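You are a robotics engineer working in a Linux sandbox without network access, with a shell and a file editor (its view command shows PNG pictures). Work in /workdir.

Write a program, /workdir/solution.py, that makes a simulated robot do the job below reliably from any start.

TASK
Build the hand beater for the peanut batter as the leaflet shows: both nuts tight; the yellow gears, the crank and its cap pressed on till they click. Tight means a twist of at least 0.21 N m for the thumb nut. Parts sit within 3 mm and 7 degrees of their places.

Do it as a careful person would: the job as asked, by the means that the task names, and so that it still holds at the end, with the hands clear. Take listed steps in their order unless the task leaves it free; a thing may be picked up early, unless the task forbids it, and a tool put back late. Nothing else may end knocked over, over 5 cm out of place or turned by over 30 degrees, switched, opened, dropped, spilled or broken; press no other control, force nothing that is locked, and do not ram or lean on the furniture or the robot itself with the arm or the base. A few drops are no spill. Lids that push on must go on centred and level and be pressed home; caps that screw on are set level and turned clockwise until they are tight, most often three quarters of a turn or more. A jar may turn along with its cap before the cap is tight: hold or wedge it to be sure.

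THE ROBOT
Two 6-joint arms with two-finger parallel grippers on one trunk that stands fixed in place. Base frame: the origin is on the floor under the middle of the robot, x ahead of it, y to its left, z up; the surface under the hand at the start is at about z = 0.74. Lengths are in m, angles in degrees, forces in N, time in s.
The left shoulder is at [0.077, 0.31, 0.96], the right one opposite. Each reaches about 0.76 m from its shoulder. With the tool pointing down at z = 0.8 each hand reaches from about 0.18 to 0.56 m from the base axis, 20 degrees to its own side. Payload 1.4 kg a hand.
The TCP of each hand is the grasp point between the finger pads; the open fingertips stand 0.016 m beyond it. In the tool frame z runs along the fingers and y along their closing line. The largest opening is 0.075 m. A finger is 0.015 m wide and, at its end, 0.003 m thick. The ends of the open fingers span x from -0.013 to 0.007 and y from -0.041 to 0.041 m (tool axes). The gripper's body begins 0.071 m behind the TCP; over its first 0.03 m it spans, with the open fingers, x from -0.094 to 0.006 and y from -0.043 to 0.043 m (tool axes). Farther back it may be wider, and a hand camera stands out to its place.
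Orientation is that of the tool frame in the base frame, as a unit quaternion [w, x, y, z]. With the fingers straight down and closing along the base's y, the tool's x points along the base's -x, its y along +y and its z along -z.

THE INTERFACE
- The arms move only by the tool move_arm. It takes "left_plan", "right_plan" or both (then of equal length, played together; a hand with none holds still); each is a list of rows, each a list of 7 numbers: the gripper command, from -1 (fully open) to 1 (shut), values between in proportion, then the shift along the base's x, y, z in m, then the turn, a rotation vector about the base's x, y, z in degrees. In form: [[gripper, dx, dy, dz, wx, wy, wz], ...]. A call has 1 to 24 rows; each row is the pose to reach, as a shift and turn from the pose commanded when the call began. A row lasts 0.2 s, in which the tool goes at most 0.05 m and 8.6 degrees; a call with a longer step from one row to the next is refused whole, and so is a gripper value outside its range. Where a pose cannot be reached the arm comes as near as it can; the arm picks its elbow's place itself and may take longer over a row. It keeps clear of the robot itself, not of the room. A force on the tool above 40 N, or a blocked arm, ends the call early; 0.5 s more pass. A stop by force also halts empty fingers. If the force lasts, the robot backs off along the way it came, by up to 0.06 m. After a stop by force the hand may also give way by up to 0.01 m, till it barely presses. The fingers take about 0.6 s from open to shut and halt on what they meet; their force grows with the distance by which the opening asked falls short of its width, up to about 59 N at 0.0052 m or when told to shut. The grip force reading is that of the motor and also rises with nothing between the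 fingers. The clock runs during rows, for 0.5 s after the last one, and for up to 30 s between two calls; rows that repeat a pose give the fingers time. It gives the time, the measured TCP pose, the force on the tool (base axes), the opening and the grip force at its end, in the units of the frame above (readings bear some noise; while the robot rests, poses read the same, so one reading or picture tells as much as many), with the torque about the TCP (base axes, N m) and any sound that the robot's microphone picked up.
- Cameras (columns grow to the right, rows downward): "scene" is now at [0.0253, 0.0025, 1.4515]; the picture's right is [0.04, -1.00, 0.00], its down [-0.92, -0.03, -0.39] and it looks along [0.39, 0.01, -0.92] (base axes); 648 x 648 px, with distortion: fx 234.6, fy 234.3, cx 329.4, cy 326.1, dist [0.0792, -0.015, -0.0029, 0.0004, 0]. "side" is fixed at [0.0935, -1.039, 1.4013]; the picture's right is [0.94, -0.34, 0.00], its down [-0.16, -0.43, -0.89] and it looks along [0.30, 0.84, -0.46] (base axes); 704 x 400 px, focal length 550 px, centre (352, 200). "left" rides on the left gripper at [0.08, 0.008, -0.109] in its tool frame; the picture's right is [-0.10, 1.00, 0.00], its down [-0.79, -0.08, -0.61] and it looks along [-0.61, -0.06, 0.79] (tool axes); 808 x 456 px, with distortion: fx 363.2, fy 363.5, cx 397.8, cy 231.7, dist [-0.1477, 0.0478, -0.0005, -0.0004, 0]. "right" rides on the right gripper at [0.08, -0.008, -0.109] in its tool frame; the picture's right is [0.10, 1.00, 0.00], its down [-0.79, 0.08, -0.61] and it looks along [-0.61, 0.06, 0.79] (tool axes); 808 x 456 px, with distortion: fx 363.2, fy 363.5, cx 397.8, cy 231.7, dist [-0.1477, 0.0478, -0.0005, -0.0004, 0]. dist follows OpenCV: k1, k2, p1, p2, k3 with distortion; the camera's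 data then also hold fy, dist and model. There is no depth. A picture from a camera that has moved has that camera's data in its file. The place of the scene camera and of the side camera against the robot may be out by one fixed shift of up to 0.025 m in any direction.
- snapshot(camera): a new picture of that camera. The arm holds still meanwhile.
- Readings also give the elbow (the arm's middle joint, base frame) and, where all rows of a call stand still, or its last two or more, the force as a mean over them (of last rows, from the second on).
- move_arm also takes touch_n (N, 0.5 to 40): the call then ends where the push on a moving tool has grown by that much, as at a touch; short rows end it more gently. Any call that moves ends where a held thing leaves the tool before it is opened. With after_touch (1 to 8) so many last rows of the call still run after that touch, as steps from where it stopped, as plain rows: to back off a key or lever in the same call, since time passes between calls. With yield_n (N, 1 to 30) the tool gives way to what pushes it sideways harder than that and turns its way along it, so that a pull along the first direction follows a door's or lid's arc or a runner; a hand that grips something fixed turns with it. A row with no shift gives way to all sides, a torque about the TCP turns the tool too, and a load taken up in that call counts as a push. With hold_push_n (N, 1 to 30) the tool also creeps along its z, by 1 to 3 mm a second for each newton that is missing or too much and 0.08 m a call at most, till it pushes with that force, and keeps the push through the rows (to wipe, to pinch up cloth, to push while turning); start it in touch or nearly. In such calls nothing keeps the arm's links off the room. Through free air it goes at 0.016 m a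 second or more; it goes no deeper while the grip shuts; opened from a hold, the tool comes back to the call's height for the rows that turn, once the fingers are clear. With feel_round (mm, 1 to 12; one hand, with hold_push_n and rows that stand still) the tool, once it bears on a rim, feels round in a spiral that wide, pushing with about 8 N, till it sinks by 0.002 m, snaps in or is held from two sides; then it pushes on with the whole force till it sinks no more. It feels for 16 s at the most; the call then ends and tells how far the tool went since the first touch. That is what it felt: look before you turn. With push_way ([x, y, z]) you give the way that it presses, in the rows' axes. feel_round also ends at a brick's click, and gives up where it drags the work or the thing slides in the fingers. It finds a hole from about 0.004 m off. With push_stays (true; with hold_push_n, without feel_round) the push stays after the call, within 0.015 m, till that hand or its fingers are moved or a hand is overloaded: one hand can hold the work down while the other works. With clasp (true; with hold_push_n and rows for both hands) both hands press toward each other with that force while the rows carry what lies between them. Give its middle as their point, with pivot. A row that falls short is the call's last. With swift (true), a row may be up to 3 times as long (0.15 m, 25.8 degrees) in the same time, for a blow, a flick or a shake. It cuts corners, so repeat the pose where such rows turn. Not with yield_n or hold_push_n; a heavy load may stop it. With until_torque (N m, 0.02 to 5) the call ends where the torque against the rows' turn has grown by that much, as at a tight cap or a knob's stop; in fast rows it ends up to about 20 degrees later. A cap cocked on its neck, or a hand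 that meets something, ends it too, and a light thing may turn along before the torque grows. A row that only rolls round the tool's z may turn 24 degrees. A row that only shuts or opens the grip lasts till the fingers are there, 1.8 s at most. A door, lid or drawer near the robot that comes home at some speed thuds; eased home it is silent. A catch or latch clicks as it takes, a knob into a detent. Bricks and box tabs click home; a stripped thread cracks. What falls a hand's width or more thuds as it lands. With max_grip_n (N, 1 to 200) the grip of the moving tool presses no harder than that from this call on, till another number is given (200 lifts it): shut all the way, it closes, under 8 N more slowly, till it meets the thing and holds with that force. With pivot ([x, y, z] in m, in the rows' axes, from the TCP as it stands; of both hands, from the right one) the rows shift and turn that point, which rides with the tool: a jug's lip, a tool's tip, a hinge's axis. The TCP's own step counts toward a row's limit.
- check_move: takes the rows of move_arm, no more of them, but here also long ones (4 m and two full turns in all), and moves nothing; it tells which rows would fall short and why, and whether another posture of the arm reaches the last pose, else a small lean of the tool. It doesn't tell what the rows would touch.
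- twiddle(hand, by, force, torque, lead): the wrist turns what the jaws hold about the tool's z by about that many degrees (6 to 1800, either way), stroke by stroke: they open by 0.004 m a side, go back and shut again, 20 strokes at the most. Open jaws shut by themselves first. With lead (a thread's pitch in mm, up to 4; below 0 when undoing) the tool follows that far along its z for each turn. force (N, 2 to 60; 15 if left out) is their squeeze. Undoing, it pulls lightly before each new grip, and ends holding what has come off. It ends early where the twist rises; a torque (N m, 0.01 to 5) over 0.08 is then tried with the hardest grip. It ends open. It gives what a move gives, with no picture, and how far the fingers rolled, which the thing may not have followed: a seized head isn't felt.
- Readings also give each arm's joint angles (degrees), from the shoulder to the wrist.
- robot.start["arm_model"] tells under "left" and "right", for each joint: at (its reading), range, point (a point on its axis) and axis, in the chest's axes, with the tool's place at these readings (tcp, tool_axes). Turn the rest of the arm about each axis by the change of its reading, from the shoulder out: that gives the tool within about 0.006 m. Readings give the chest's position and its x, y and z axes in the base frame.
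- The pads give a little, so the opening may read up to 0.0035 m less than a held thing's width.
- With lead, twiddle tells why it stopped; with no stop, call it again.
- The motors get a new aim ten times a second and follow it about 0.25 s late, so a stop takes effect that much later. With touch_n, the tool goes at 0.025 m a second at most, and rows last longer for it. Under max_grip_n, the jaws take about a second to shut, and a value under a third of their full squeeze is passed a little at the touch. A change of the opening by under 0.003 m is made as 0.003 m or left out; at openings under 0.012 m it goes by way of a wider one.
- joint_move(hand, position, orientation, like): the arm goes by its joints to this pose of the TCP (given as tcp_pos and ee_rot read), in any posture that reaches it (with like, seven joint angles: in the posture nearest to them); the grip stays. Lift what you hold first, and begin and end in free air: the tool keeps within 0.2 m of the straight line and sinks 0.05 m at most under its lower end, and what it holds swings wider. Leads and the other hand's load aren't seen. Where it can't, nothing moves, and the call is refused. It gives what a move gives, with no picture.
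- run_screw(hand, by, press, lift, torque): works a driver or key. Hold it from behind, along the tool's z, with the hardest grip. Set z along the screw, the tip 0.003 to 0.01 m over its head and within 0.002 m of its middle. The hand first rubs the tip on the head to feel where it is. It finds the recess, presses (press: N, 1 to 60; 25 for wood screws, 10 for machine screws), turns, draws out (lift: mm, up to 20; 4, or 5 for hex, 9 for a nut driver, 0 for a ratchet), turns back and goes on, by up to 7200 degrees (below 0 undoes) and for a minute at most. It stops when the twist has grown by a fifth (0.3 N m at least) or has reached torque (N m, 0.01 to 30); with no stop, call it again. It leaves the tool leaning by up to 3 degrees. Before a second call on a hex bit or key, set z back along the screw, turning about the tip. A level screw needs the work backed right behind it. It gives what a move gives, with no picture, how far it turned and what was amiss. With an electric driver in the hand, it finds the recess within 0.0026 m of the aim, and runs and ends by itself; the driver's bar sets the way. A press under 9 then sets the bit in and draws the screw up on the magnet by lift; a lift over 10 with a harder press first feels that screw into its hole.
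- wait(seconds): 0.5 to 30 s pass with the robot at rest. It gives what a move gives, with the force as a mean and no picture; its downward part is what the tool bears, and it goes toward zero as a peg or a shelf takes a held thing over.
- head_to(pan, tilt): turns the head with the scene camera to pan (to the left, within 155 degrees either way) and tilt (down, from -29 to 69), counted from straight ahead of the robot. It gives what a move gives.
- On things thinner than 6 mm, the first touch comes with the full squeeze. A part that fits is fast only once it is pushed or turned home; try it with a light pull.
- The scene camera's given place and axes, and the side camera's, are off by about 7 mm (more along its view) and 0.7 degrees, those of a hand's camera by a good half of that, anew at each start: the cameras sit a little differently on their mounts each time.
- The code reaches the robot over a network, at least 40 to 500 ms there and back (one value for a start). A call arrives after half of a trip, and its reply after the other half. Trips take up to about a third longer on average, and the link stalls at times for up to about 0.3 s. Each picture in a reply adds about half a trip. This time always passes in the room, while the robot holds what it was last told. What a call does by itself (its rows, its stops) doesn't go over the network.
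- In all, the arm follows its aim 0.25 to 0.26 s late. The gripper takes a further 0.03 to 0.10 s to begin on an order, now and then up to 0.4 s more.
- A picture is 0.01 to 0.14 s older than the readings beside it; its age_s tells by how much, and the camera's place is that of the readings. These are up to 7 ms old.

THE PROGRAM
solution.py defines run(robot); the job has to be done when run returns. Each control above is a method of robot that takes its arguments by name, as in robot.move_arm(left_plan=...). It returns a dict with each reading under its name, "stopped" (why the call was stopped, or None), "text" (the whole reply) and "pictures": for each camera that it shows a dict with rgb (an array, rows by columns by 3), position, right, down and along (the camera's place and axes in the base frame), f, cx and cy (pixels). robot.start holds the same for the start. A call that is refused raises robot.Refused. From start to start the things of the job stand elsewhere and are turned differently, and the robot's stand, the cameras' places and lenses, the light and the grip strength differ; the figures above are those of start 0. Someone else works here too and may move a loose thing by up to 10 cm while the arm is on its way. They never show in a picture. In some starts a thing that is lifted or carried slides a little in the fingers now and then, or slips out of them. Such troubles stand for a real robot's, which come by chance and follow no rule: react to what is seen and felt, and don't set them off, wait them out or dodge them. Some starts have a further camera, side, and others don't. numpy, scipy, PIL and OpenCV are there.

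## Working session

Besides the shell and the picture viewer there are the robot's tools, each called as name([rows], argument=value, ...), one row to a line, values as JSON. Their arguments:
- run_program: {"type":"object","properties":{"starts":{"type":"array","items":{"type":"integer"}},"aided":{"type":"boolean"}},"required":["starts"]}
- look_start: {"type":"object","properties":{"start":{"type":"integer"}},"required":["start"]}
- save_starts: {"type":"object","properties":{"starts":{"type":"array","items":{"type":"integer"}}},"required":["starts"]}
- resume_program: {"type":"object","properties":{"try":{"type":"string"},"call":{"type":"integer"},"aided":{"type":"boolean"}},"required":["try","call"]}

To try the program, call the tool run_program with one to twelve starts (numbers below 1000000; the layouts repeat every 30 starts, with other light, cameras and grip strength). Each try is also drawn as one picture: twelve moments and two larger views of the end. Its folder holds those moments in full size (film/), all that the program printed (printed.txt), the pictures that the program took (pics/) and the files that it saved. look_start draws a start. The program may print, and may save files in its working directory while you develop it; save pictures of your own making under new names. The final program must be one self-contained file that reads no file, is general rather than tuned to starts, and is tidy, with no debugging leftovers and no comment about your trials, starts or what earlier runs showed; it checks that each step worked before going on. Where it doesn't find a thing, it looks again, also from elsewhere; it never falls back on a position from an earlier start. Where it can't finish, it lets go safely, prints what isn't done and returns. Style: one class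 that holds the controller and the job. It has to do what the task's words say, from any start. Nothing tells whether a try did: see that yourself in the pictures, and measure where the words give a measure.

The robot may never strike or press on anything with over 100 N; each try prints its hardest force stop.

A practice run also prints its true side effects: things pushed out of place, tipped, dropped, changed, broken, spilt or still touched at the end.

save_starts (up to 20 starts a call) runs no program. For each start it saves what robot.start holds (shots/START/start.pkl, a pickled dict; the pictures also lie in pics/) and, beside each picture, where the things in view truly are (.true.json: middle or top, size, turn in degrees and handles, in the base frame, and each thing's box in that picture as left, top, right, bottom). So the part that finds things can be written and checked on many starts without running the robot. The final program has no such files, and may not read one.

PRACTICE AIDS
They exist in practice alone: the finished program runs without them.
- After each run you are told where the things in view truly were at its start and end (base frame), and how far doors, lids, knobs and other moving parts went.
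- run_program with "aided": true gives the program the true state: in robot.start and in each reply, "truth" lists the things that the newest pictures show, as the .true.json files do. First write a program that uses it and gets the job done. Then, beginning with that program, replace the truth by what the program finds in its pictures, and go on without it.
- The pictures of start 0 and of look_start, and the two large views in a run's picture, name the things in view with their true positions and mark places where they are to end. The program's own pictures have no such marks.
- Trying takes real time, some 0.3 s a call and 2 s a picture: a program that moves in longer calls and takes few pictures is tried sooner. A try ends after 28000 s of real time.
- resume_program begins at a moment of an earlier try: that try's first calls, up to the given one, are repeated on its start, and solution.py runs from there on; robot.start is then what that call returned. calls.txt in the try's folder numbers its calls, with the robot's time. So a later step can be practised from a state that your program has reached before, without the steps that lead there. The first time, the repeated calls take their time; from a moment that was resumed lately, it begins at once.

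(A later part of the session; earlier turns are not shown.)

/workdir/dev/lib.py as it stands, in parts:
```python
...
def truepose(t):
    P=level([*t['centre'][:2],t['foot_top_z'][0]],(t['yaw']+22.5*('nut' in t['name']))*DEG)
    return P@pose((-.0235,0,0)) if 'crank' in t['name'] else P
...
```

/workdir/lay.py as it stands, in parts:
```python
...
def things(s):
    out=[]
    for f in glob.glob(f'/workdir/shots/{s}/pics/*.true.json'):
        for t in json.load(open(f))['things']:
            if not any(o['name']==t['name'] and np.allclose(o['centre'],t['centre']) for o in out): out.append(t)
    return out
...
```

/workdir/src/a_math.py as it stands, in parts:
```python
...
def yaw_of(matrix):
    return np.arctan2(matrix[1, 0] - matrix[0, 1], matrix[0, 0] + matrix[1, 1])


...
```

```bash
cd /workdir && cat src/g_model.py src/i_motion.py
```

```text
class BeaterBuilder:
    """Builds the beater, guided by a Kalman filter over the arms' errors and all things' poses."""

    def __init__(self, robot):
        self.robot = robot
        self.shapes = kit_shapes()
        self.state, self.doubt = np.zeros(0), np.zeros((0, 0))
        self.things = []
        self.left, self.right = self.hands = [self.make_hand("left", 1), self.make_hand("right", -1)]
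        self.head = self.make_frame(None, np.eye(4), spread(12, 0.7))
        self.take_reading(robot.start)
        for hand in self.hands:
            hand.aim = hand.local

    # ------------------------------------------------------------ the model of the world

    def make_frame(self, parent, local, doubt, **more):
        slots = len(self.state) + np.arange(len(doubt))
        self.state = np.r_[self.state, np.zeros(len(doubt))]
        self.doubt = block_diag(self.doubt, np.diag(doubt ** 2))
        return Rec(number=slots[0], parent=parent, local=local, slots=slots, basis=np.eye(6), **more)

    def make_hand(self, name, side):
        *fingers, body = gripper_shapes(side)
        hand = self.make_frame(None, None, np.r_[ARM_DOUBT, PLAY], name=name, side=side, kind="hand",
                               pieces=body, arm=arm_model(self.robot.start, name), joints=np.zeros(6),
                               lag=np.zeros(6), bias=np.zeros(6), opening=0.0, grip=-1.0)
        self.state[hand.slots[:len(ARM_ERRORS)]] = ARM_ERRORS
        hand.camera = self.make_frame(hand, MOUNTS[name], np.r_[2 * MM, 2.5 * MM, 5 * MM, [0.3 * DEG] * 3])
        hand.camera.basis = block_diag(MOUNTS[name][:3, :3], np.eye(3))
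        hand.fingers = [self.make_frame(hand, None, spread(0, 0), kind="finger", pieces=pieces)
                        for pieces in fingers]
        return hand

    def make_thing(self, kind, place, doubt, parent=None):
        thing = self.make_frame(None, place, doubt, kind=kind, pieces=self.shapes[kind])
        self.anchor(thing, parent, place, doubt)
        self.things.append(thing)
        return thing

    def place(self, frame):
        if frame is None:
            return np.eye(4)
        return self.place(frame.parent) @ nudged(frame.local, frame.basis @ self.state[frame.slots])

    def twists(self, frame):
        """How a frame moves with each state, as a twist about the base's origin."""
        if frame is None:
            return np.zeros((6, len(self.state)))
        twists, axes = self.twists(frame.parent), self.place(frame.parent)[:3, :3]
        twists[:, frame.slots] += lever(-self.place(frame)[:3, 3]) @ block_diag(axes, axes) @ frame.basis
        return twists

    def reset(self, frame, local, doubt):
        frame.local = local
        self.state[frame.slots] = self.doubt[frame.slots] = self.doubt[:, frame.slots] = 0
        self.loosen(frame, doubt)

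    def anchor(self, thing, parent, place, doubt):
        thing.parent = parent
        self.reset(thing, inv(self.place(parent)) @ place, doubt)

    def loosen(self, frame, doubt):
        self.doubt[frame.slots, frame.slots] += doubt ** 2

    def follow(self, hand, read):
        """Moves the modelled hand to a new reading. The first joint trails by its backlash."""
        joints, _ = inverse(hand.arm, read)
        turned, play = joints - hand.joints, hand.slots[-len(PLAY):]
        free = self.state[play[0]] - turned[0]
        lash = np.clip(free, -BACKLASH, BACKLASH)
        kept = np.exp(-np.r_[abs(free - lash) / DEG + abs(turned[0]) / DEG, [norm(turned) / (40 * DEG)] * 6])
        self.state[play] = np.r_[lash, (self.state[play] * kept)[1:]]
        self.doubt[play] *= kept[:, None]
        self.doubt[:, play] *= kept
        self.doubt[play, play] += (1 - kept ** 2) * PLAY ** 2
        hand.local, hand.joints, hand.basis = read, joints, error_basis(hand.arm, joints)

    def take_reading(self, reply):
        for hand in self.hands:
            turn = Rotation.from_quat(np.roll(reply[hand.name + "_ee_rot"], -1)).as_matrix()
            self.follow(hand, nudged(pose(reply[hand.name + "_tcp_pos"], turn), hand.bias))
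            opening = reply[hand.name + "_opening"]
            if abs(opening - hand.opening) > 0.5 * MM or hand.fingers[0].local is None:
                hand.opening = opening
                for finger, way in zip(hand.fingers, (-hand.side, hand.side)):
                    give = 0.1 if opening > 74 * MM else 0.5
                    self.reset(finger, pose((0, way * opening / 2, 0)), np.eye(6)[1] * give * MM)
        return reply

    # ------------------------------------------------------------ fitting the model to pictures

    def bodies(self):
        return self.things + [body for hand in self.hands for body in [hand] + hand.fingers]

    def view_from(self, hand, picture=None):
        name = hand.name if hand else "scene"
        view = make_view(picture or self.robot.snapshot(camera=name)["pictures"][name])
        view.camera = hand.camera if hand else self.head
        if hand:
            read = view.told @ inv(MOUNTS[name])
            hand.bias += 0.15 * gap(read, hand.local)
            self.follow(hand, read)
        else:
            self.head.local = view.told
        return view

    def trace(self, view, wanted):
        bodies = wanted + [body for body in self.bodies() if body not in wanted]
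        return outline(view, self.place(view.camera), [(body.pieces, self.place(body)) for body in bodies],
                       range(len(wanted)))

    def fit(self, view, wanted):
        """Draws the outlines of the wanted things onto the picture's edges, and so updates the model.
        Gives for each thing the share of its outline that was found (nan where too little shows)."""
        prior, size = self.state.copy(), len(self.state)
        eye = self.place(view.camera)[:3, 3]
        centres = [self.place(thing)[:3, 3] for thing in wanted]
        root = np.linalg.cholesky(self.doubt + 1e-14 * np.eye(size))
        slack = block_diag(*[lever(-centre) * spread(0.04 + 0.5 * norm(centre - eye), 0.12)
                             for centre in centres]).reshape(len(wanted), 6, -1)
        steps, widest = np.zeros(size + 6 * len(wanted)), 30.0
        while True:
            line = self.trace(view, wanted)
            if not len(line.point):
                self.state = prior
                return np.full(len(wanted), np.nan)
            sway = np.array([np.c_[(self.twists(thing) - self.twists(view.camera)) @ root, loose]
                             for thing, loose in zip(wanted, slack)])
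            pull = np.c_[line.slope, np.cross(line.point, line.slope)]
            pull = (np.eye(len(wanted))[line.owner, :, None] * pull[:, None]).reshape(len(pull), -1)
            sway = sway.reshape(pull.shape[1], -1)
            unsure = np.clip(1.5 * np.sqrt(np.sum(pull @ (sway @ sway.T) * pull, 1)), 1.5, widest)
            widest, before = unsure.max(), steps
            find_edges(view, line, int(2 * widest + 1))
            for share in (1, 1, 0.8, 0.6, 0.45):
                moved, blur = pull @ (sway @ (steps - before)), np.maximum(unsure * share, 0.7)
                offset, trust = match(line, moved, blur)
                weighted = pull.T * trust / (2 * blur ** 2)
                information = np.eye(len(steps)) + sway.T @ (weighted @ pull) @ sway
                steps = np.linalg.solve(information, sway.T @ (weighted @ (offset + pull @ (sway @ before))))
            self.state = prior + root @ steps[:size]
            if widest < 1.6:
                break
            widest = max(1.5, widest * 0.55)
        self.doubt = root @ inv(information)[:size, :size] @ root.T
        view.line, view.trust = line, trust  # DEV
        counts = np.bincount(line.owner, minlength=len(wanted))
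        return np.bincount(line.owner, trust, len(wanted)) / np.where(counts < 10, np.nan, counts)

    # ------------------------------------------------------------ moving

    def reading_at(self, hand, goal):
        """What a hand reads when it truly is at the goal, and how freely the arm reaches that."""
        errors = self.state[hand.slots]
        joints, spare = inverse(hand.arm, nudged(goal, -hand.basis @ errors))
        return nudged(goal, -error_basis(hand.arm, joints) @ errors), spare

    def play(self, hand, path, **options):
        for first in range(0, len(path), 24):
            aims = path[first:first + 24]
            rows = [[hand.grip, *(gap(aim, hand.aim) / spread(1000, 1)).tolist()] for aim in aims]
            reply = self.take_reading(self.robot.move_arm(**{hand.name + "_plan": rows}, **options))
            short = reply["stopped"] or any("out of reach" in key for key in reply)
            hand.aim = hand.local if short else aims[-1]
            self.robot.tell(hand)  # DEV
            if short:
                break
        return reply

    def aim_for(self, hand, goal, push=np.zeros(6)):
        """The command under which the soft arm rests at the goal and bears there with this wrench."""
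        read = self.reading_at(hand, goal)[0]
        if push.any():
            joints = inverse(hand.arm, read)[0]
            read = forward(hand.arm, joints + push @ forward(hand.arm, joints)[1] / STIFFNESS)[0]
        return nudged(read, -hand.lag)

    def glide(self, hand, aims, pace, **options):
        path = between([hand.aim] + aims, 0.035 * pace, 8 * DEG * pace)
        return self.play(hand, path + path[-1:], swift=pace > 1, **options)

    def move(self, hand, *goals, pace=1.0):
        """Goes through free air, and learns how far the hand rests from its command."""
        goals = between([self.place(hand), *goals], 0.06, 20 * DEG)
        reply = self.glide(hand, [self.aim_for(hand, self.within_reach(hand, goal)) for goal in goals], pace)
        hand.lag = np.clip(0.6 * hand.lag + 0.4 * gap(hand.local, hand.aim), -spread(14, 3), spread(14, 3))
        return reply

    def bear(self, hand, goal, force, pace=0.15):
        """Goes to where the hand meets something, and presses down on it."""
        return self.glide(hand, [self.aim_for(hand, goal, force * DOWN)], pace)

    def settle(self, hand, goal, aside=1.3, height=4.0):
        for _ in range(6):
            self.move(hand, goal, pace=0.15)
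            miss = gap(goal, self.place(hand))
            if norm(miss[:2]) < aside * MM and abs(miss[2]) < height * MM:
                break

    def set_grip(self, hand, opening, force=200):
        hand.grip = float(np.clip(1 - opening / 0.0375, -1, 1))
        return self.play(hand, [hand.aim] * 2, max_grip_n=force)

    def within_reach(self, hand, goal):
        """The goal, leant away from the shoulder as far as the arm needs it."""
        axis = rot(UP * bearing(hand, goal)) @ [0, -1, 0]
        for angle in np.radians(np.arange(0, 45, 2)):
            leant = nudged(goal, np.r_[0, 0, 0, axis * angle])
            if self.reading_at(hand, leant)[1] > 3 * DEG:
                return leant
        return goal

    def travel(self, hand, goal, height=0.93):
        """Up, across above everything on the table, and down to the goal."""
        ends = [shifted(end, UP * max(0, height - end[2, 3])) for end in (self.place(hand), goal)]
        return self.move(hand, *ends, goal)

    def gripper_at(self, hand, place, opening):
        return [(hand.pieces, place)] + [(finger.pieces, place @ pose((0, way * opening / 2, 0)))
                                         for finger, way in zip(hand.fingers, (-hand.side, hand.side))]

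    def ease(self, hand, goal, rise, opening, ignored):
        """At most 1: how freely a hand reaches a pose and rises from it, and how clear it stays."""
        spare = min(self.reading_at(hand, shifted(goal, UP * up))[1] for up in {0, rise})
        if spare < 0:
            return -9.0
        others = [(thing.pieces, self.place(thing)) for thing in self.things if thing is not ignored]
        room = clearance(self.gripper_at(hand, shifted(goal, UP * 4 * MM), opening), others, 8 * MM)
        return min(spare / (10 * DEG), 1) + (room - 8 * MM) / (12 * MM)

    def plan(self, hand, thing, seat):
        """The lean of the hand, and its headings when it takes a part and when it sets it down."""
        spec, place, plans = PARTS[thing.kind], self.place(thing), []
        grid = -hand.side * np.radians(np.arange(-30, 106, 15))
        for lean in np.radians([25, 30, 35, 40, 45, 52, 60]):
            @cache
            def rating(setting, heading):
                where, rise = (seat, max(spec.entry + 8 * MM, spec.lift)) if setting else (place, spec.lift)
                goal = grip_pose(thing.kind, where, hand.side, heading, lean)
                opening = spec.width + (8 if setting else 18) * MM
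                return self.ease(hand, goal, rise, opening, thing) - 0.5 * (heading - bearing(hand, goal)) ** 2

            for taking in {round(snapped(heading, yaw_of(place), spec.flats), 3) for heading in grid}:
                for heading in grid:
                    setting = snapped(heading, taking + yaw_of(seat) - yaw_of(place), spec.period)
                    rated = round(setting, 3) if spec.period > 1 else heading
                    plans.append((rating(False, taking) + rating(True, rated) - lean, lean, taking, setting))
        print("   plan", thing.kind, hand.name, round(max(plans)[0] + max(plans)[1], 2), np.degrees(max(plans)[1:]))  # DEV
        return max(plans)[1:]
```

```bash
cd /workdir && cat src/j_job.py dev/exp.py dev/lib.py solution.py
```

```text
    # ------------------------------------------------------------ handling

    def other(self, hand):
        return self.right if hand is self.left else self.left

    def look(self, hand):
        view = self.view_from(hand)
        wanted = self.things + self.left.fingers + self.right.fingers
        for thing in self.things:
            self.loosen(thing, spread([0.05, 0.05, 0], [0, 0, 0.03]))
        shares = self.fit(view, wanted)
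        self.note(view, wanted, shares)  # DEV
        for thing, share in zip(wanted, shares):
            thing.seen = share
        return view

    def viewpoint(self, hand, target, heading, slope, distance):
        """The pose from which a hand's camera looks down at the target, past the fingers."""
        turn = tool_pose((0, 0, 0), heading, 69 * DEG - slope)
        eye = target - distance * rot(UP * heading) @ [np.cos(slope), 0, -np.sin(slope)]
        return shifted(turn, eye - apply(turn, MOUNTS[hand.name][:3, 3]))

    def watch(self, hand, target, work):
        """Sets a hand's camera to see the target from the side, clear of the other arm at its work."""
        worker, works = self.other(hand), [shifted(work, UP * up) for up in (-0.04, 0, 0.04)]
        gripper = [body for place in works for body in self.gripper_at(worker, place, 0.04)]
        bones = np.vstack([skeleton(worker.arm, place) for place in works])
        square = heading_of(work) - hand.side * np.pi / 2
        choices = product(-hand.side * np.radians(np.arange(0, 76, 15)), np.arange(0.27, 0.46, 0.02))
        for heading, distance in sorted(choices, key=lambda pair: pair[1] + 0.15 * (pair[0] - square) ** 2):
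            goal = self.viewpoint(hand, target, heading, 27 * DEG, distance)
            if (cdist(bones, skeleton(hand.arm, goal)).min() > 0.14 and self.reading_at(hand, goal)[1] > 0.05
                    and clearance(self.gripper_at(hand, goal, 0.075), gripper, 0.06) > 0.05):
                break
        print("   watch", round(heading / DEG), round(distance, 2))  # DEV
        hand.grip = -1.0
        self.travel(hand, goal)

    def pick(self, hand, thing, lean, heading):
        spec = PARTS[thing.kind]

        def goal(up=0.0):
            place = shifted(self.place(thing), UP * up)
            return grip_pose(thing.kind, place, hand.side, snapped(heading, yaw_of(place), spec.flats), lean)

        hand.grip = 1 - (spec.width + 22 * MM) / 0.0375
        self.travel(hand, goal(45 * MM))
        self.confirm(hand, thing)
        self.move(hand, goal(14 * MM), pace=0.3)
        self.confirm(hand, thing)
        self.settle(hand, goal(), 1.5, 1.5)
        self.confirm(hand, thing)
        miss = gap(inv(goal()) @ self.place(hand), np.eye(4)) * [1, 0, 1, 0, 1, 0]
        held = inv(goal() @ nudged(np.eye(4), miss)) @ self.place(thing)
        self.set_grip(hand, 0)
        self.anchor(thing, hand, self.place(hand) @ held, spread(1.5, 2))
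        self.move(hand, shifted(self.place(hand), UP * (spec.lift + 10 * MM)), pace=0.25)
        self.check_hold(thing)
        self.look(hand)
        self.report(thing, "held")  # DEV

    def check_hold(self, thing):
        width = PARTS[thing.kind].width
        if not max(width - 4.5 * MM, 1 * MM) < thing.parent.opening < width + 4 * MM:
            raise RuntimeError(f"the {thing.kind} is not in the fingers")

    def carrying(self, thing, place):
        """The pose of the hand that brings the thing in it to this place."""
        return place @ inv(self.place(thing)) @ self.place(thing.parent)

    def bring(self, hand, thing, seat, heading):
        spec = PARTS[thing.kind]
        yaw = yaw_of(self.place(thing)) + heading - heading_of(self.place(hand)) - yaw_of(self.place(self.stand))
        thing.seat = seat @ level((0, 0, 0), snapped(yaw, 0, spec.period))
        clear = max(spec.entry + 12 * MM, spec.lift)
        self.travel(hand, self.over(thing, clear), TABLE + 0.165 + spec.hold[2])
        for up in (clear - 4 * MM, spec.entry + 5 * MM):
            self.check_hold(thing)
            self.loosen(thing, spread([1, 0.2, 1], [0.5, 2, 0.5]))
            self.look(hand)
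            self.look(self.other(hand))
            self.report(thing)  # DEV
            self.settle(hand, self.over(thing, up))

    def over(self, thing, up):
        return self.carrying(thing, shifted(self.place(self.stand) @ thing.seat, UP * up))

    def off_seat(self, thing):
        return gap(self.place(thing), self.place(self.stand) @ thing.seat)

    def stir(self, hand, thing, up, force, radius, swing):
        """Rubs the thing round on what it rests on, and rocks it about the vertical."""
        aims = []
        for phase in np.radians(np.arange(0, 721, 45)):
            size = min(1, phase / np.pi, 2 * (4 - phase / np.pi))
            step = level((radius * size * np.cos(phase), radius * size * np.sin(phase), up), swing * np.sin(phase / 2))
            aims.append(self.aim_for(hand, self.carrying(thing, self.place(self.stand) @ thing.seat @ step), force * DOWN))
        return self.glide(hand, aims, 0.5)

    def lower(self, hand, thing):
        entry = PARTS[thing.kind].entry
        for attempt in range(4):
            touch = self.over(thing, entry - 2 * MM)
            self.glide(hand, [self.aim_for(hand, touch, force * DOWN) for force in (0, 2.5)], 0.08)
            self.report(thing, "entry")  # DEV
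            for radius in (2.5, 4.5):
                if self.off_seat(thing)[2] > entry - 4 * MM:
                    self.stir(hand, thing, entry - 2 * MM, 2.5, radius * MM, 0)
                    self.report(thing, "stirred")  # DEV
            if self.off_seat(thing)[2] < entry - 4 * MM:
                self.bear(hand, self.over(thing, 0), 2)
                self.report(thing, "down")  # DEV
                return True
            self.bear(hand, self.over(thing, entry + 10 * MM), 0)
            self.look(hand)
            self.look(self.other(hand))
            self.settle(hand, self.over(thing, entry + 5 * MM))
        return False

    def press(self, hand, thing):
        for force in (9, 14, 19, 24, 28, 32):
            heard = self.bear(hand, self.over(thing, 0), force, 0.3).get("heard") or ""
            self.report(thing, force)  # DEV
            if "snap" in heard or "click" in heard:
                break
        self.bear(hand, self.over(thing, 0), 1, 0.5)
        return bool(heard)

    def release(self, hand, thing):
        place = self.place(thing)
        self.bear(hand, self.place(hand), 0)
        self.set_grip(hand, PARTS[thing.kind].width + 10 * MM)
        self.anchor(thing, self.stand, place, spread(1, [1, 1, 4]))
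        self.move(hand, shifted(self.place(hand), UP * 0.04), pace=0.3)
        self.look(hand)
        self.look(self.other(hand))
        self.report(thing, "free")  # DEV

    def screw(self, nut):
        seat = self.place(self.stand) @ nut.seat
        hand = self.left if seat[1, 3] > 0.02 else self.right
        self.park(self.other(hand))

        def around(heading, up=0.0):
            place = shifted(self.place(self.stand) @ nut.seat, UP * (up + 2 * MM))
            return grip_pose("nut", place, hand.side, heading, 30 * DEG)

        sweep = [heading for heading in bearing(hand, seat) + np.radians(np.arange(67.5, -68, -22.5))
                 if self.reading_at(hand, around(heading, 8 * MM))[1] > 8 * DEG]
        sweep = sweep[:len(sweep) - 1 + len(sweep) % 2]
        print("   sweep", hand.name, np.degrees(sweep))  # DEV
        hand.grip = 1 - 40 * MM / 0.0375
        self.travel(hand, around(sweep[len(sweep) // 2], 0.03), 0.9)
        self.look(hand)
        self.move(hand, around(sweep[len(sweep) // 2]), pace=0.2)
        self.move(hand, around(sweep[0]))
        self.look(hand)
        grips = iter((8, 12, 16, 20) + (26, 34, 44, 60) * (hand is self.right))
        force = 8
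        for stroke in range(40):
            self.set_grip(hand, 0, force)
            reply = self.glide(hand, [self.aim_for(hand, around(heading)) for heading in sweep[1:]], 1.5)
            twist = reply[hand.name + "_ft_torque"][2]
            print(f"  >{self.robot.n} stroke", stroke, force, reply[hand.name + "_finger_force"], twist, round(gap(hand.local, hand.aim)[5] / DEG, 1))  # DEV
            self.set_grip(hand, 40 * MM)
            self.move(hand, around(sweep[0]), pace=1.5)
            if stroke % 3 == 0 or self.off_seat(nut)[2] < 2 * MM:
                self.loosen(nut, spread([0.2, 0.2, 1.5], [0.3, 0.3, 10]))
                self.loosen(self.stand, spread([1, 1, 0], [0, 0, 1]))
                self.look(hand)
                self.report(nut)  # DEV
            if twist > 0.22 or self.off_seat(nut)[2] < 0.3 * MM or force > 8:
                print("  > stand", self.truth(self.stand))  # DEV
                force = next(grips, None)
                if not force:
                    return

    def park(self, hand):
        hand.grip = -1.0
        self.travel(hand, self.viewpoint(hand, [0.48, hand.side * 0.24, TABLE], -hand.side * 20 * DEG, 52 * DEG, 0.38))

    def mount(self, kind, seat):
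        spec = PARTS[kind]
        hand, thing = self.find_part(kind)
        place = self.place(self.stand) @ seat
        lean, taking, setting = self.plan(hand, thing, place)
        self.pick(hand, thing, lean, taking)
        place = shifted(place, UP * spec.entry)
        self.watch(self.other(hand), place[:3, 3], grip_pose(kind, place, hand.side, setting, lean))
        self.bring(hand, thing, seat, setting)
        if not self.lower(hand, thing):
            raise RuntimeError(f"the {kind} does not go on")
        if spec.clicks and not self.press(hand, thing):
            print("NO CLICK")
        self.release(hand, thing)
        if kind == "nut":
            self.screw(thing)
        if self.off_seat(thing)[2] > 3 * MM:
            raise ValueError("not seated")
from steps import *
def nearest(B,th):
    T=[truepose(t) for t in B.robot.truth if KIND.get(t['name'])==th.kind]
    return min(T,key=lambda P:norm(gap(P,B.place(th))[:3]),default=None)
def confirm(B,h,th):
    B.loosen(th,spread([2,2,0],[0,0,3])); B.look(h); P=nearest(B,th)
    print(f'  >{B.robot.n} confirm {th.seen:.2f}',B.truth(th))
    if P is None: B.robot.snapshot(camera='scene'); P=nearest(B,th)
    if P is not None and norm(gap(P,B.place(th))[:3])>6*MM:
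        B.anchor(th,None,P,spread([2,2,.1],[.05,.05,2])); raise RuntimeError('moved')
def find_part(B,k):
    th=loose(B,k)[0]; return (B.left if B.place(th)[1,3]>0.04 else B.right),th
BeaterBuilder.confirm=confirm; BeaterBuilder.find_part=find_part
def main(B):
    aided_init(B)
    for k,sp in PARTS.items():
        for seat in sp.seats:
            for n in range(3):
                try: B.mount(k,seat); break
                except RuntimeError as e:
                    print('SETBACK',e); B.robot.snapshot(camera='scene')
                    if 'moved' not in str(e): return
            B.checkpoint('done '+k)
    for h in B.hands: B.park(h)
    print('ALL DONE')
import os
os.environ['OPENBLAS_NUM_THREADS']='1'
import sys,glob,pickle,time,json
sys.path.insert(0,'/workdir'); sys.path.insert(0,'/workdir/dev')
_src=''.join(open(f).read() for f in sorted(glob.glob('/workdir/src/*.py')))
_fn=f'/tmp/all_{os.getpid()}.py'; open(_fn,'w').write(_src)
exec(compile(_src,_fn,'exec'))
from mont import mont,load
import lay
np.set_printoptions(precision=2,suppress=True,linewidth=200)
U=spread(1,1)
KIND={'beater stand':'stand','beater bowl':'bowl','spacer sleeve':'sleeve','gear deck':'deck','beater whisk':'whisk','small gear':'yellow gear','large gear':'blue gear','gear bridge':'bridge','thumb nut':'nut','beater crank':'crank','hub cap':'cap','gear tray':'tray','whisk tray':'tray'}
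def truepose(t):
    P=level([*t['centre'][:2],t['foot_top_z'][0]],(t['yaw']+22.5*('nut' in t['name']))*DEG)
    return P@pose((-.0235,0,0)) if 'crank' in t['name'] else P
def draw(view,sc=2,flip=True,line=None):
    im=cv2.resize(view.rgb,None,fx=sc,fy=sc,interpolation=cv2.INTER_CUBIC)
    tr=getattr(view,'trust',None) if line is None else None
    line=line or view.line
    for i,p in enumerate(line.pixel):
        c=(0,255,0) if tr is None or tr[i]>.4 else (255,0,255)
        cv2.circle(im,tuple(int(v) for v in np.round(((p+.5)*sc-.5)*16)),14,c,-1,cv2.LINE_AA,4)
    return im[::-1,::-1].copy() if flip else im
import sys; sys.path.insert(0,'/workdir/dev')
from harness import run
```

```bash
cd /workdir && cat dev/harness.py dev/steps.py dev/replay.py dev/t6.py dev/sub.py dev/mo.py dev/mont.py dev/jump.py dev/tr.py; cat show; ls runs | tail -20; ls shots | head -40; df -h . | tail -1
```

```text
from lib import *
import hashlib,traceback
def key(r): return hashlib.md5(repr((r['clock'],list(r['left_tcp_pos']),list(r['right_tcp_pos']))).encode()).hexdigest()[:12]
STD=('left_','right_','chest','head','truth','pictures','text','clock','arm_model')
class Proxy:
    def __init__(s,robot): s.r=robot; s.start=robot.start; s.Refused=robot.Refused; s.n=0; s.last=robot.start; s.lastn=0; s.truth=robot.start.get('truth'); s.f=open('log.pk','wb'); s.dump('start',{},robot.start); s.verbose=True; s.npic=0
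    def dump(s,name,kw,r):
        r=dict(r); r['pictures']={k:{**p,'rgb':cv2.imencode('.png',np.asarray(p['rgb']),[cv2.IMWRITE_PNG_COMPRESSION,1])[1]} for k,p in (r.get('pictures') or {}).items()}
        pickle.dump((name,kw,r),s.f); s.f.flush()
    def tell(s,h):
        if s.verbose: print(s.line[0],'lag['+' '.join(f'{x:.1f}' for x in gap(h.local,h.aim)/U)+']',*s.line[1:])
    def __getattr__(s,name):
        def call(**kw):
            s.n+=1; r=getattr(s.r,name)(**kw); s.dump(name,kw,r)
            if r.get('truth'): s.truth=r['truth']
            if name=='snapshot': s.npic+=1
            if 'left_tcp_pos' in r:
                s.last=r; s.lastn=s.n
                extra={k:v for k,v in r.items() if (not k.startswith(STD) or k.split('_',1)[-1] not in('tcp_pos','ee_rot','ft_force','ft_torque','opening','finger_force','elbow','joint angles') and k.startswith(STD[:2])) and 'joints allow' not in k and 'mean' not in k and not k.startswith('stopped ') and v is not None}
                for h in('left','right'):
                    if s.verbose and (h+'_plan' in kw or kw.get('hand')==h):
                        rows=kw.get(h+'_plan',[[0]*7]); o={k:v for k,v in kw.items() if 'plan' not in k and k not in('push_way','pivot')}
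                        f=lambda v,n=1:' '.join(f'{x:.{n}f}' for x in v)
                        s.line=(f"   #{s.n} {h[0]} {len(rows)}r d[{f(np.array(rows[-1][1:])*[1e3,1e3,1e3,1,1,1])}] z{r[h+'_tcp_pos'][2]*1e3:.1f} F[{f(r[h+'_ft_force'],0)}] T[{f(r[h+'_ft_torque'],2)}] o{r[h+'_opening']*1e3:.1f}/{r[h+'_finger_force']:.0f}",o or '',extra or '')
            return r
        return call
def readlog(run):
    f=open(glob.glob('/workdir/runs/%03d_%s/log.pk'%(int(str(run).split(':')[0]),'start'+str(run).split(':')[1] if ':' in str(run) else '*'))[0],'rb'); L=[]
    while True:
        try: L.append(pickle.load(f))
        except EOFError: return L
def unpack(r): return {**r,'pictures':{k:{**p,'rgb':cv2.imdecode(p['rgb'],1)} for k,p in r['pictures'].items()}}
def sig(r): return np.r_[r['clock']*10,np.array([*r['left_tcp_pos'],*r['right_tcp_pos']])*1e3]
def ckname(r,n): return '/workdir/ck/%d_'%n+'_'.join('%.1f'%x for x in sig(r))+'.pkl'
def checkpoint(B,tag):
    if not isinstance(B.robot,Proxy): return
    B.take_reading(B.robot.wait(seconds=0.5)); os.makedirs('/workdir/ck',exist_ok=True)
    if os.path.exists("/workdir/ck/on"): pickle.dump({k:v for k,v in B.__dict__.items() if k!='robot'},open(ckname(B.robot.last,B.robot.n),'wb'))
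    print(f'== CK {tag} call {B.robot.n} clock {B.robot.last["clock"]} pics {B.robot.npic}',flush=True)
def restore(robot):
    if 'arm_model' in robot.start and robot.start['clock']<1: return BeaterBuilder(robot)
    B=BeaterBuilder.__new__(BeaterBuilder); f=min(glob.glob('/workdir/ck/*_*.pkl'),key=lambda f:norm(np.array(os.path.basename(f)[:-4].split('_')[1:],float)-sig(robot.start))); print('restored',f,sig(robot.start))
    B.__dict__=pickle.load(open(f,'rb')); B.robot=robot; [vars(h).setdefault('bias',np.zeros(6)) for h in B.hands]; robot.n=robot.lastn=int(os.path.basename(f).split('_')[0]); B.take_reading(robot.start)
    B.shapes=kit_shapes()
    for t in B.things: t.pieces=B.shapes[t.kind]
    for h in B.hands: h.fingers[0].pieces,h.fingers[1].pieces,h.pieces=gripper_shapes(h.side)
    return B
def f1(v,n=1): return '['+' '.join(f'{x:.{n}f}' for x in v)+']'
def truth(B,th):
    P=B.place(th); C=np.vstack([p.corners for p in th.pieces]); c=apply(P,(C.min(0)+C.max(0))/2)
    T=[t for t in B.robot.truth or [] if KIND.get(t['name'])==th.kind]
    if not T: return ''
    t=min(T,key=lambda t:norm(t['centre']-c))
    return f"true-est {f1((t['centre']-c)*1e3)} yaw {t.get('yaw')}/{yaw_of(P)/DEG:.0f} tilt {t.get('tilt')} z {f1((np.array(t['foot_top_z'])-.74)*1e3,0)} "+str({k:v for k,v in t.items() if k not in('name','centre','size','yaw','tilt','foot_top_z','box')} or '')
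def note(B,view,wanted,q):
    print(f'   #{B.robot.n} fit',view.camera.parent.name if view.camera.parent else 'scene',' '.join(f'{w.kind[:3]}{x*100:.0f}' for w,x in zip(wanted,q) if x==x and (w.parent is not None or w.kind=='stand' or x<.3)))
    if hasattr(view,'line'):
        os.makedirs('o',exist_ok=True); cv2.imwrite(f'o/{B.robot.n}.jpg',draw(view,2,view.camera.parent is not None)[:,:,::-1],[cv2.IMWRITE_JPEG_QUALITY,88])
BeaterBuilder.checkpoint=checkpoint; BeaterBuilder.truth=truth; BeaterBuilder.note=note
def run(robot):
    import exp
    out=sys.stdout; sys.stdout=open('out.txt','w',buffering=1)
    t=time.time(); B=restore(Proxy(robot))
    try: exp.main(B)
    except Exception: print(traceback.format_exc()); print(traceback.format_exc()[-700:],file=out)
    sys.stdout=out
    print('real',int(time.time()-t),'cpu',int(time.process_time()),'calls',B.robot.n,'pics',B.robot.npic)
def report(B,t,tag='off'):
    print(f'  >{B.robot.n}',tag,t.kind,f1(B.off_seat(t)/U if tag!='held' else B.state[t.slots]/U),B.truth(t) if B.robot.n!=B.robot.lastn else '')
BeaterBuilder.report=report
def aided_init(B):
    seen={}
    for h in B.hands: B.fit(B.view_from(h,B.robot.start['pictures'][h.name]),h.fingers)
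    for h in B.hands: B.travel(h,B.viewpoint(h,np.array([.48,.04+h.side*.2,.76]),-h.side*30*DEG,52*DEG,.36))
    B.robot.snapshot(camera='scene')
    for t in B.robot.start['truth']+B.robot.truth: seen[t['name'],*np.round(t['centre'],2)]=t
    for t in seen.values():
        k=KIND[t['name']]; x=B.make_thing(k,truepose(t),spread([1,1,.1],[.05,.05,1.5]))
        if t['name']=='whisk tray': B.make_thing('rack',truepose(t),U)
        if k=='stand': B.stand=x
    print([t.kind for t in B.things])
    for h in B.hands: B.look(h)
from harness import *
def loose(B,k): return [t for t in B.things if t.kind==k and t.parent is None]
def fetch(B,k,i):
    sp=PARTS[k]; th=loose(B,k)[0]; seat=sp.seats[i]; h=B.left if B.place(th)[1,3]>0 else B.right
    S=B.place(B.stand)@seat
    lean,a,b=B.plan(h,th,S)
    B.pick(h,th,lean,a)
    B.watch(B.other(h),S[:3,3]+UP*sp.entry,grip_pose(k,shifted(S,UP*sp.entry),h.side,b,lean))
    B.bring(h,th,seat,b); B.checkpoint(f'over {k} {i}')
    return h,th
def both(B,h,th,tag='seen'):
    B.loosen(th,spread(.5,1)); B.loosen(B.stand,spread([.5,.5,0],[0,0,.2])); B.look(h); B.look(B.other(h)); B.report(th,tag)
def release(B,h,th):
    P=B.place(th); B.bear(h,B.place(h),0)
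    B.set_grip(h,PARTS[th.kind].width+10*MM); B.anchor(th,B.stand,P,spread(1,[1,1,4]))
    B.move(h,shifted(B.place(h),UP*.04),pace=.3); both(B,h,th,'free'); print('   stand',B.truth(B.stand)); B.checkpoint('done '+th.kind)
def held(B):
    th=[t for t in B.things if t.parent in B.hands][0]; return th.parent,th
def count(B,k): return sum(t.kind==k and t.parent is B.stand for t in B.things)
from harness import *
import exp,copy,io
class Fake:
    def __init__(s,L): s.L=L; s.start=unpack(L[0][2]); s.n=0; s.lastn=0; s.truth=s.start.get('truth')
    def tell(s,h): pass
    def __getattr__(s,name):
        def call(**kw):
            s.n+=1
            if s.n>=len(s.L): raise SystemExit
            assert s.L[s.n][0]==name,(s.n,name); r=unpack(s.L[s.n][2]); s.truth=r.get('truth') or s.truth; return r
        return call
out=sys.stdout; sys.stdout=io.StringIO()
BeaterBuilder.checkpoint=lambda B,t:B.take_reading(B.robot.wait())
BeaterBuilder.note=lambda *a:0
fit0=BeaterBuilder.fit; rec=[]
def fit(B,view,wanted):
    h=view.camera.parent; x,P=B.state.copy(),B.doubt.copy(); H=B.place(h)
    if len(wanted)>2:
        sl=h.slots[-6:]; B.doubt[sl,sl]+=spread(5,1.2)**2
        q2=fit0(B,view,wanted); t2=view.trust.sum()/len(view.trust); d=gap(B.place(h),H); B.state,B.doubt=x,P
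    q=fit0(B,view,wanted)
    if len(wanted)>2:
        t1=view.trust.mean(); J=forward(h.arm,h.joints)[1]; hd=[t.kind for t in B.things if t.parent is h]
        rec.append((B.robot.n,h.name,d,J,t1,t2,hd))
        if t2>t1+.05: print(B.robot.n,h.name,hd,f'{t1:.2f} {t2:.2f}',f1(d/U),'dq',f1(np.linalg.solve(J,d)/DEG),'q',f1(h.joints/DEG,0),file=out,flush=True)
    return q
BeaterBuilder.fit=fit
try: exp.main(BeaterBuilder(Fake(readlog(sys.argv[1]))))
except (SystemExit,ValueError): pass
D=np.array([r[2] for r in rec if r[5]>.4])/U; print(sys.argv[1],'n',len(rec),len(D),'rms',f1(np.sqrt((D**2).mean(0)),2),'med',f1(np.median(abs(D),0),2),'trust',np.percentile([r[5] for r in rec],[0,5,50]),file=out)
from lib import *
for s in map(int,sys.argv[1:]):
    B=BeaterBuilder(Rec(start=pickle.load(open(f'/workdir/shots/{s}/start.pkl','rb'))))
    for t in lay.things(s):
        x=B.make_thing(KIND[t['name']],truepose(t),U)
        if t['name']=='whisk tray': B.make_thing('rack',truepose(t),U)
    S=B.place([t for t in B.things if t.kind=='stand'][0]); print(s,S[:2,3],yaw_of(S)/DEG); t0=time.time()
    for k,sp in PARTS.items():
        for th,seat in zip([t for t in B.things if t.kind==k],sp.seats):
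            h=B.left if B.place(th)[1,3]>0 else B.right
            B.plan(h,th,S@seat); B.anchor(th,None,S@seat,U)
    print(time.time()-t0)
def sub(f,a,b):
    s=open(f).read(); assert s.count(a)==1,(f,a,s.count(a)); open(f,'w').write(s.replace(a,b))
import sys; sys.path.insert(0,'/workdir/dev')
from mont import *
mont([cv2.resize(cv2.imread(f)[:,:,::-1],None,fx=float(sys.argv[2]),fy=float(sys.argv[2]),interpolation=cv2.INTER_AREA) for f in sys.argv[3:]],int(sys.argv[1]))
import sys,pickle,cv2,numpy as np
def load(run):
    import glob
    return pickle.load(open(glob.glob('/workdir/runs/%03d_%s/log.pkl'%(int(str(run).split(':')[0]),'start'+str(run).split(':')[1] if ':' in str(run) else '*'))[0],'rb'))
def pic(L,i): return list(L[i][2]['pictures'].values())[0]
def mont(ims,cols,out='/workdir/v/m.png'):
    h=max(i.shape[0] for i in ims);w=max(i.shape[1] for i in ims)
    ims=[cv2.copyMakeBorder(i,0,h-i.shape[0],0,w-i.shape[1],cv2.BORDER_CONSTANT) for i in ims]
    while len(ims)%cols: ims.append(ims[0]*0)
    cv2.imwrite(out,np.vstack([np.hstack(ims[i:i+cols]) for i in range(0,len(ims),cols)])[:,:,::-1])
if __name__=='__main__':
    L=load(sys.argv[1]); cols=int(sys.argv[2]); sc=float(sys.argv[3]); ims=[]
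    for a in sys.argv[4:]:
        a=[int(x) for x in a.split(',')]
        im=pic(L,a[0])['rgb'][::-1,::-1]
        if len(a)>1: im=im[a[2]:a[2]+a[4],a[1]:a[1]+a[3]]
        im=cv2.resize(im,None,fx=sc,fy=sc,interpolation=cv2.INTER_CUBIC if sc>1 else cv2.INTER_AREA)
        cv2.putText(im,str(a[0]),(5,20),0,0.7,(255,255,0),2); ims.append(im)
    mont(ims,cols)
from harness import *
# things that change while not held
for run in sys.argv[1:]:
    L=readlog(run); prev=[]; print('##',run)
    for i,(n,kw,r) in enumerate(L):
        if 'left_tcp_pos' in r: R=r
        T=r.get('truth') or []
        for t in T:
            c=np.array(t['centre']); same=[p for p in prev if p['name']==t['name']]
            if not same or len(same)<sum(q['name']==t['name'] for q in T): continue
            p=min(same,key=lambda p:norm(p['centre']-c)); d=(c-p['centre'])*1e3
            if norm(d)>55 and t['name'] in('thumb nut','small gear','beater whisk','spacer sleeve'): continue
            dy=wrap((t.get('yaw')or 0)-(p.get('yaw')or 0),360); dt=(t.get('tilt')or 0)-(p.get('tilt')or 0)
            near=min(norm((apply(pose(R[h+'_tcp_pos'],Rotation.from_quat(np.roll(R[h+'_ee_rot'],-1)).as_matrix()),PAD)-c)[:2])+(R[h+'_finger_force']<3) for h in('left','right'))
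            if (norm(d)>2.5 or abs(dy)>4 or abs(dt)>3) and near>(.075 if 'bowl' in t['name'] else .045): print(i,n,t['name'],f1(c*1e3,0),f1(d,0),dy,dt)
        prev=T
from harness import *
L=readlog(sys.argv[1]); last={}
for i,(n,kw,r) in enumerate(L):
    o=[(f1(np.array(t['centre'])*1e3,0),t.get('yaw'),t.get('tilt')) for t in r.get('truth') or [] if sys.argv[2] in t['name']]
    if o and int(sys.argv[3])<=i<=int(sys.argv[4]): print(i,*o)
#!/bin/bash
# show RUN [grep -v pattern]
grep -v -E '^ +#[0-9]+ (fit|[lr] .*\]  $)' /workdir/runs/$1*/out.txt -h | sed 's/  */ /g; s/hand out of reach, approached as far as the arm can//' | cut -c1-${2:-200}
006_start0
007_start0
008_start0
008_start5
009_start0
010_start0
011_start0
012_start0
013_start0
014_start0
015_start0
016_start0
017_start1
017_start12
017_start17
017_start2
017_start23
017_start26
017_start6
017_start9
0
1
10
11
12
13
14
15
16
17
18
19
2
20
21
22
23
24
25
26
27
28
29
3
4
5
6
7
8
9
/dev/vda        252G  4.9G   77G   6% /
```

View /workdir/start0/pics/000_scene.png

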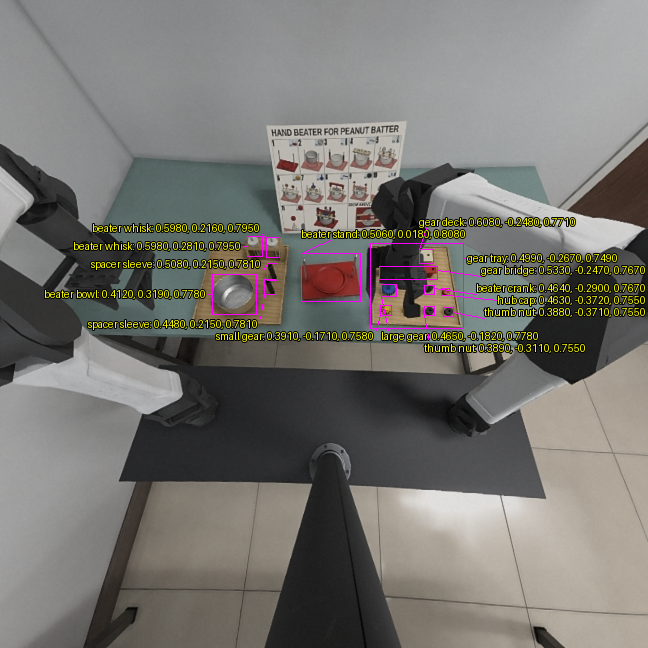

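```bash
cd /workdir && cat lay.py; cat > dev/t9.py <<'E'
from lib import *
from collections import defaultdict
D=defaultdict(list); A=defaultdict(list)
for s in range(30):
    T=lay.things(s); tr={t['name']:truepose(t) for t in T if 'tray' in t['name']}
    for t in T:
        P=truepose(t); A[t['name']].append([*P[:3,3]*1e3,yaw_of(P)/DEG])
        if 'tray' in t['name'] or 'stand' in t['name']: continue
        k='whisk tray' if P[1,3]>0 else 'gear tray'
        if k in tr:
            L=inv(tr[k])@P; D[t['name']].append([*L[:3,3]*1e3,yaw_of(L)/DEG])
for k,v in A.items(): v=np.array(v); print(k,len(v),v.min(0).round(),v.max(0).round())
print()
for k,v in D.items(): v=np.array(v); print(k,len(v),v.min(0).round(),v.max(0).round())
E
cd dev && python t9.py
```

```text
import json,glob,pickle,numpy as np
def things(s):
    out=[]
    for f in glob.glob(f'/workdir/shots/{s}/pics/*.true.json'):
        for t in json.load(open(f))['things']:
            if not any(o['name']==t['name'] and np.allclose(o['centre'],t['centre']) for o in out): out.append(t)
    return out
if __name__=='__main__':
  for s in range(30):
    T=things(s); d=pickle.load(open(f'shots/{s}/start.pkl','rb'))
    print(s,len(T),d['left_tcp_pos'],d['right_tcp_pos'],d['head pan, tilt'],d['chest position'],list(d['pictures']))
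    for t in sorted(T,key=lambda t:t['name']):
        if s in(1,2) or t['name'] in('beater stand','gear tray','beater bowl') or t['name'] not in [q['name'] for q in things(0)]: print('    ',t['name'],t['centre'],t['size'],t['yaw'],t['foot_top_z'])
beater stand 30 [ 451.    4.  740. -108.] [507.  94. 740. -69.]
beater bowl 30 [361. 300. 748. -94.] [428. 391. 748. -83.]
gear deck 30 [ 551. -261.  758.  -94.] [ 608. -190.  758.  -88.]
spacer sleeve 60 [395. 189. 748. -94.] [523. 288. 748. -83.]
beater whisk 60 [545. 183. 752. -94.] [613. 355. 752. -83.]
large gear 30 [ 409. -187.  748.  -94.] [ 465. -125.  748.  -88.]
gear bridge 30 [ 476. -256.  748.  -94.] [ 533. -190.  748.  -88.]
small gear 60 [ 333. -241.  748.  -94.] [ 391. -115.  748.  -88.]
thumb nut 60 [ 332. -371.  748.  -72.] [ 390. -255.  748.  -66.]
beater crank 30 [ 408. -272.  748.  -94.] [ 464. -210.  748.  -88.]
hub cap 30 [ 407. -376.  748.  -94.] [ 464. -315.  748.  -88.]
gear tray 11 [ 447. -274.  740.  -94.] [ 499. -210.  740.  -90.]
whisk tray 19 [436. 290. 740. -94.] [503. 387. 740. -83.]

gear deck 11 [-21. 108.  18.  -0.] [-20. 109.  18.   0.]
large gear 11 [-85. -35.   8.  -0.] [-84. -35.   8.   0.]
gear bridge 11 [-21.  33.   8.  -0.] [-20.  34.   8.   0.]
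small gear 22 [ -96. -110.    8.   -0.] [ -24. -109.    8.    0.]
thumb nut 22 [  45. -110.    8.   22.] [ 106. -109.    8.   23.]
beater crank 11 [ -1. -35.   8.  -0.] [  0. -35.   8.   0.]
hub cap 11 [105. -35.   8.  -0.] [106. -34.   8.   0.]
beater bowl 19 [ -6. -76.   8.  -0.] [ -4. -74.   8.   0.]
spacer sleeve 38 [ 99. -42.   8.  -0.] [101.  22.   8.   0.]
beater whisk 38 [ 34. 109.  12.  -0.] [101. 112.  12.   0.]
```

```bash
cd /workdir && ls runs/017_start1/o | head -30 | tr '\n' ' '; ls runs/017_start1; python dev/mo.py 2 0.6 runs/017_start1/o/4.jpg runs/017_start1/o/5.jpg runs/017_start17/o/4.jpg runs/017_start17/o/5.jpg
```

```text
100.jpg 106.jpg 107.jpg 11.jpg 117.jpg 118.jpg 121.jpg 123.jpg 126.jpg 129.jpg 132.jpg 133.jpg 135.jpg 136.jpg 14.jpg 143.jpg 144.jpg 147.jpg 149.jpg 152.jpg 155.jpg 158.jpg 159.jpg 162.jpg 163.jpg 17.jpg 170.jpg 171.jpg 174.jpg 176.jpg calls.txt
film
film.png
log.pk
o
out.txt
pics
printed.txt
solution.py
```

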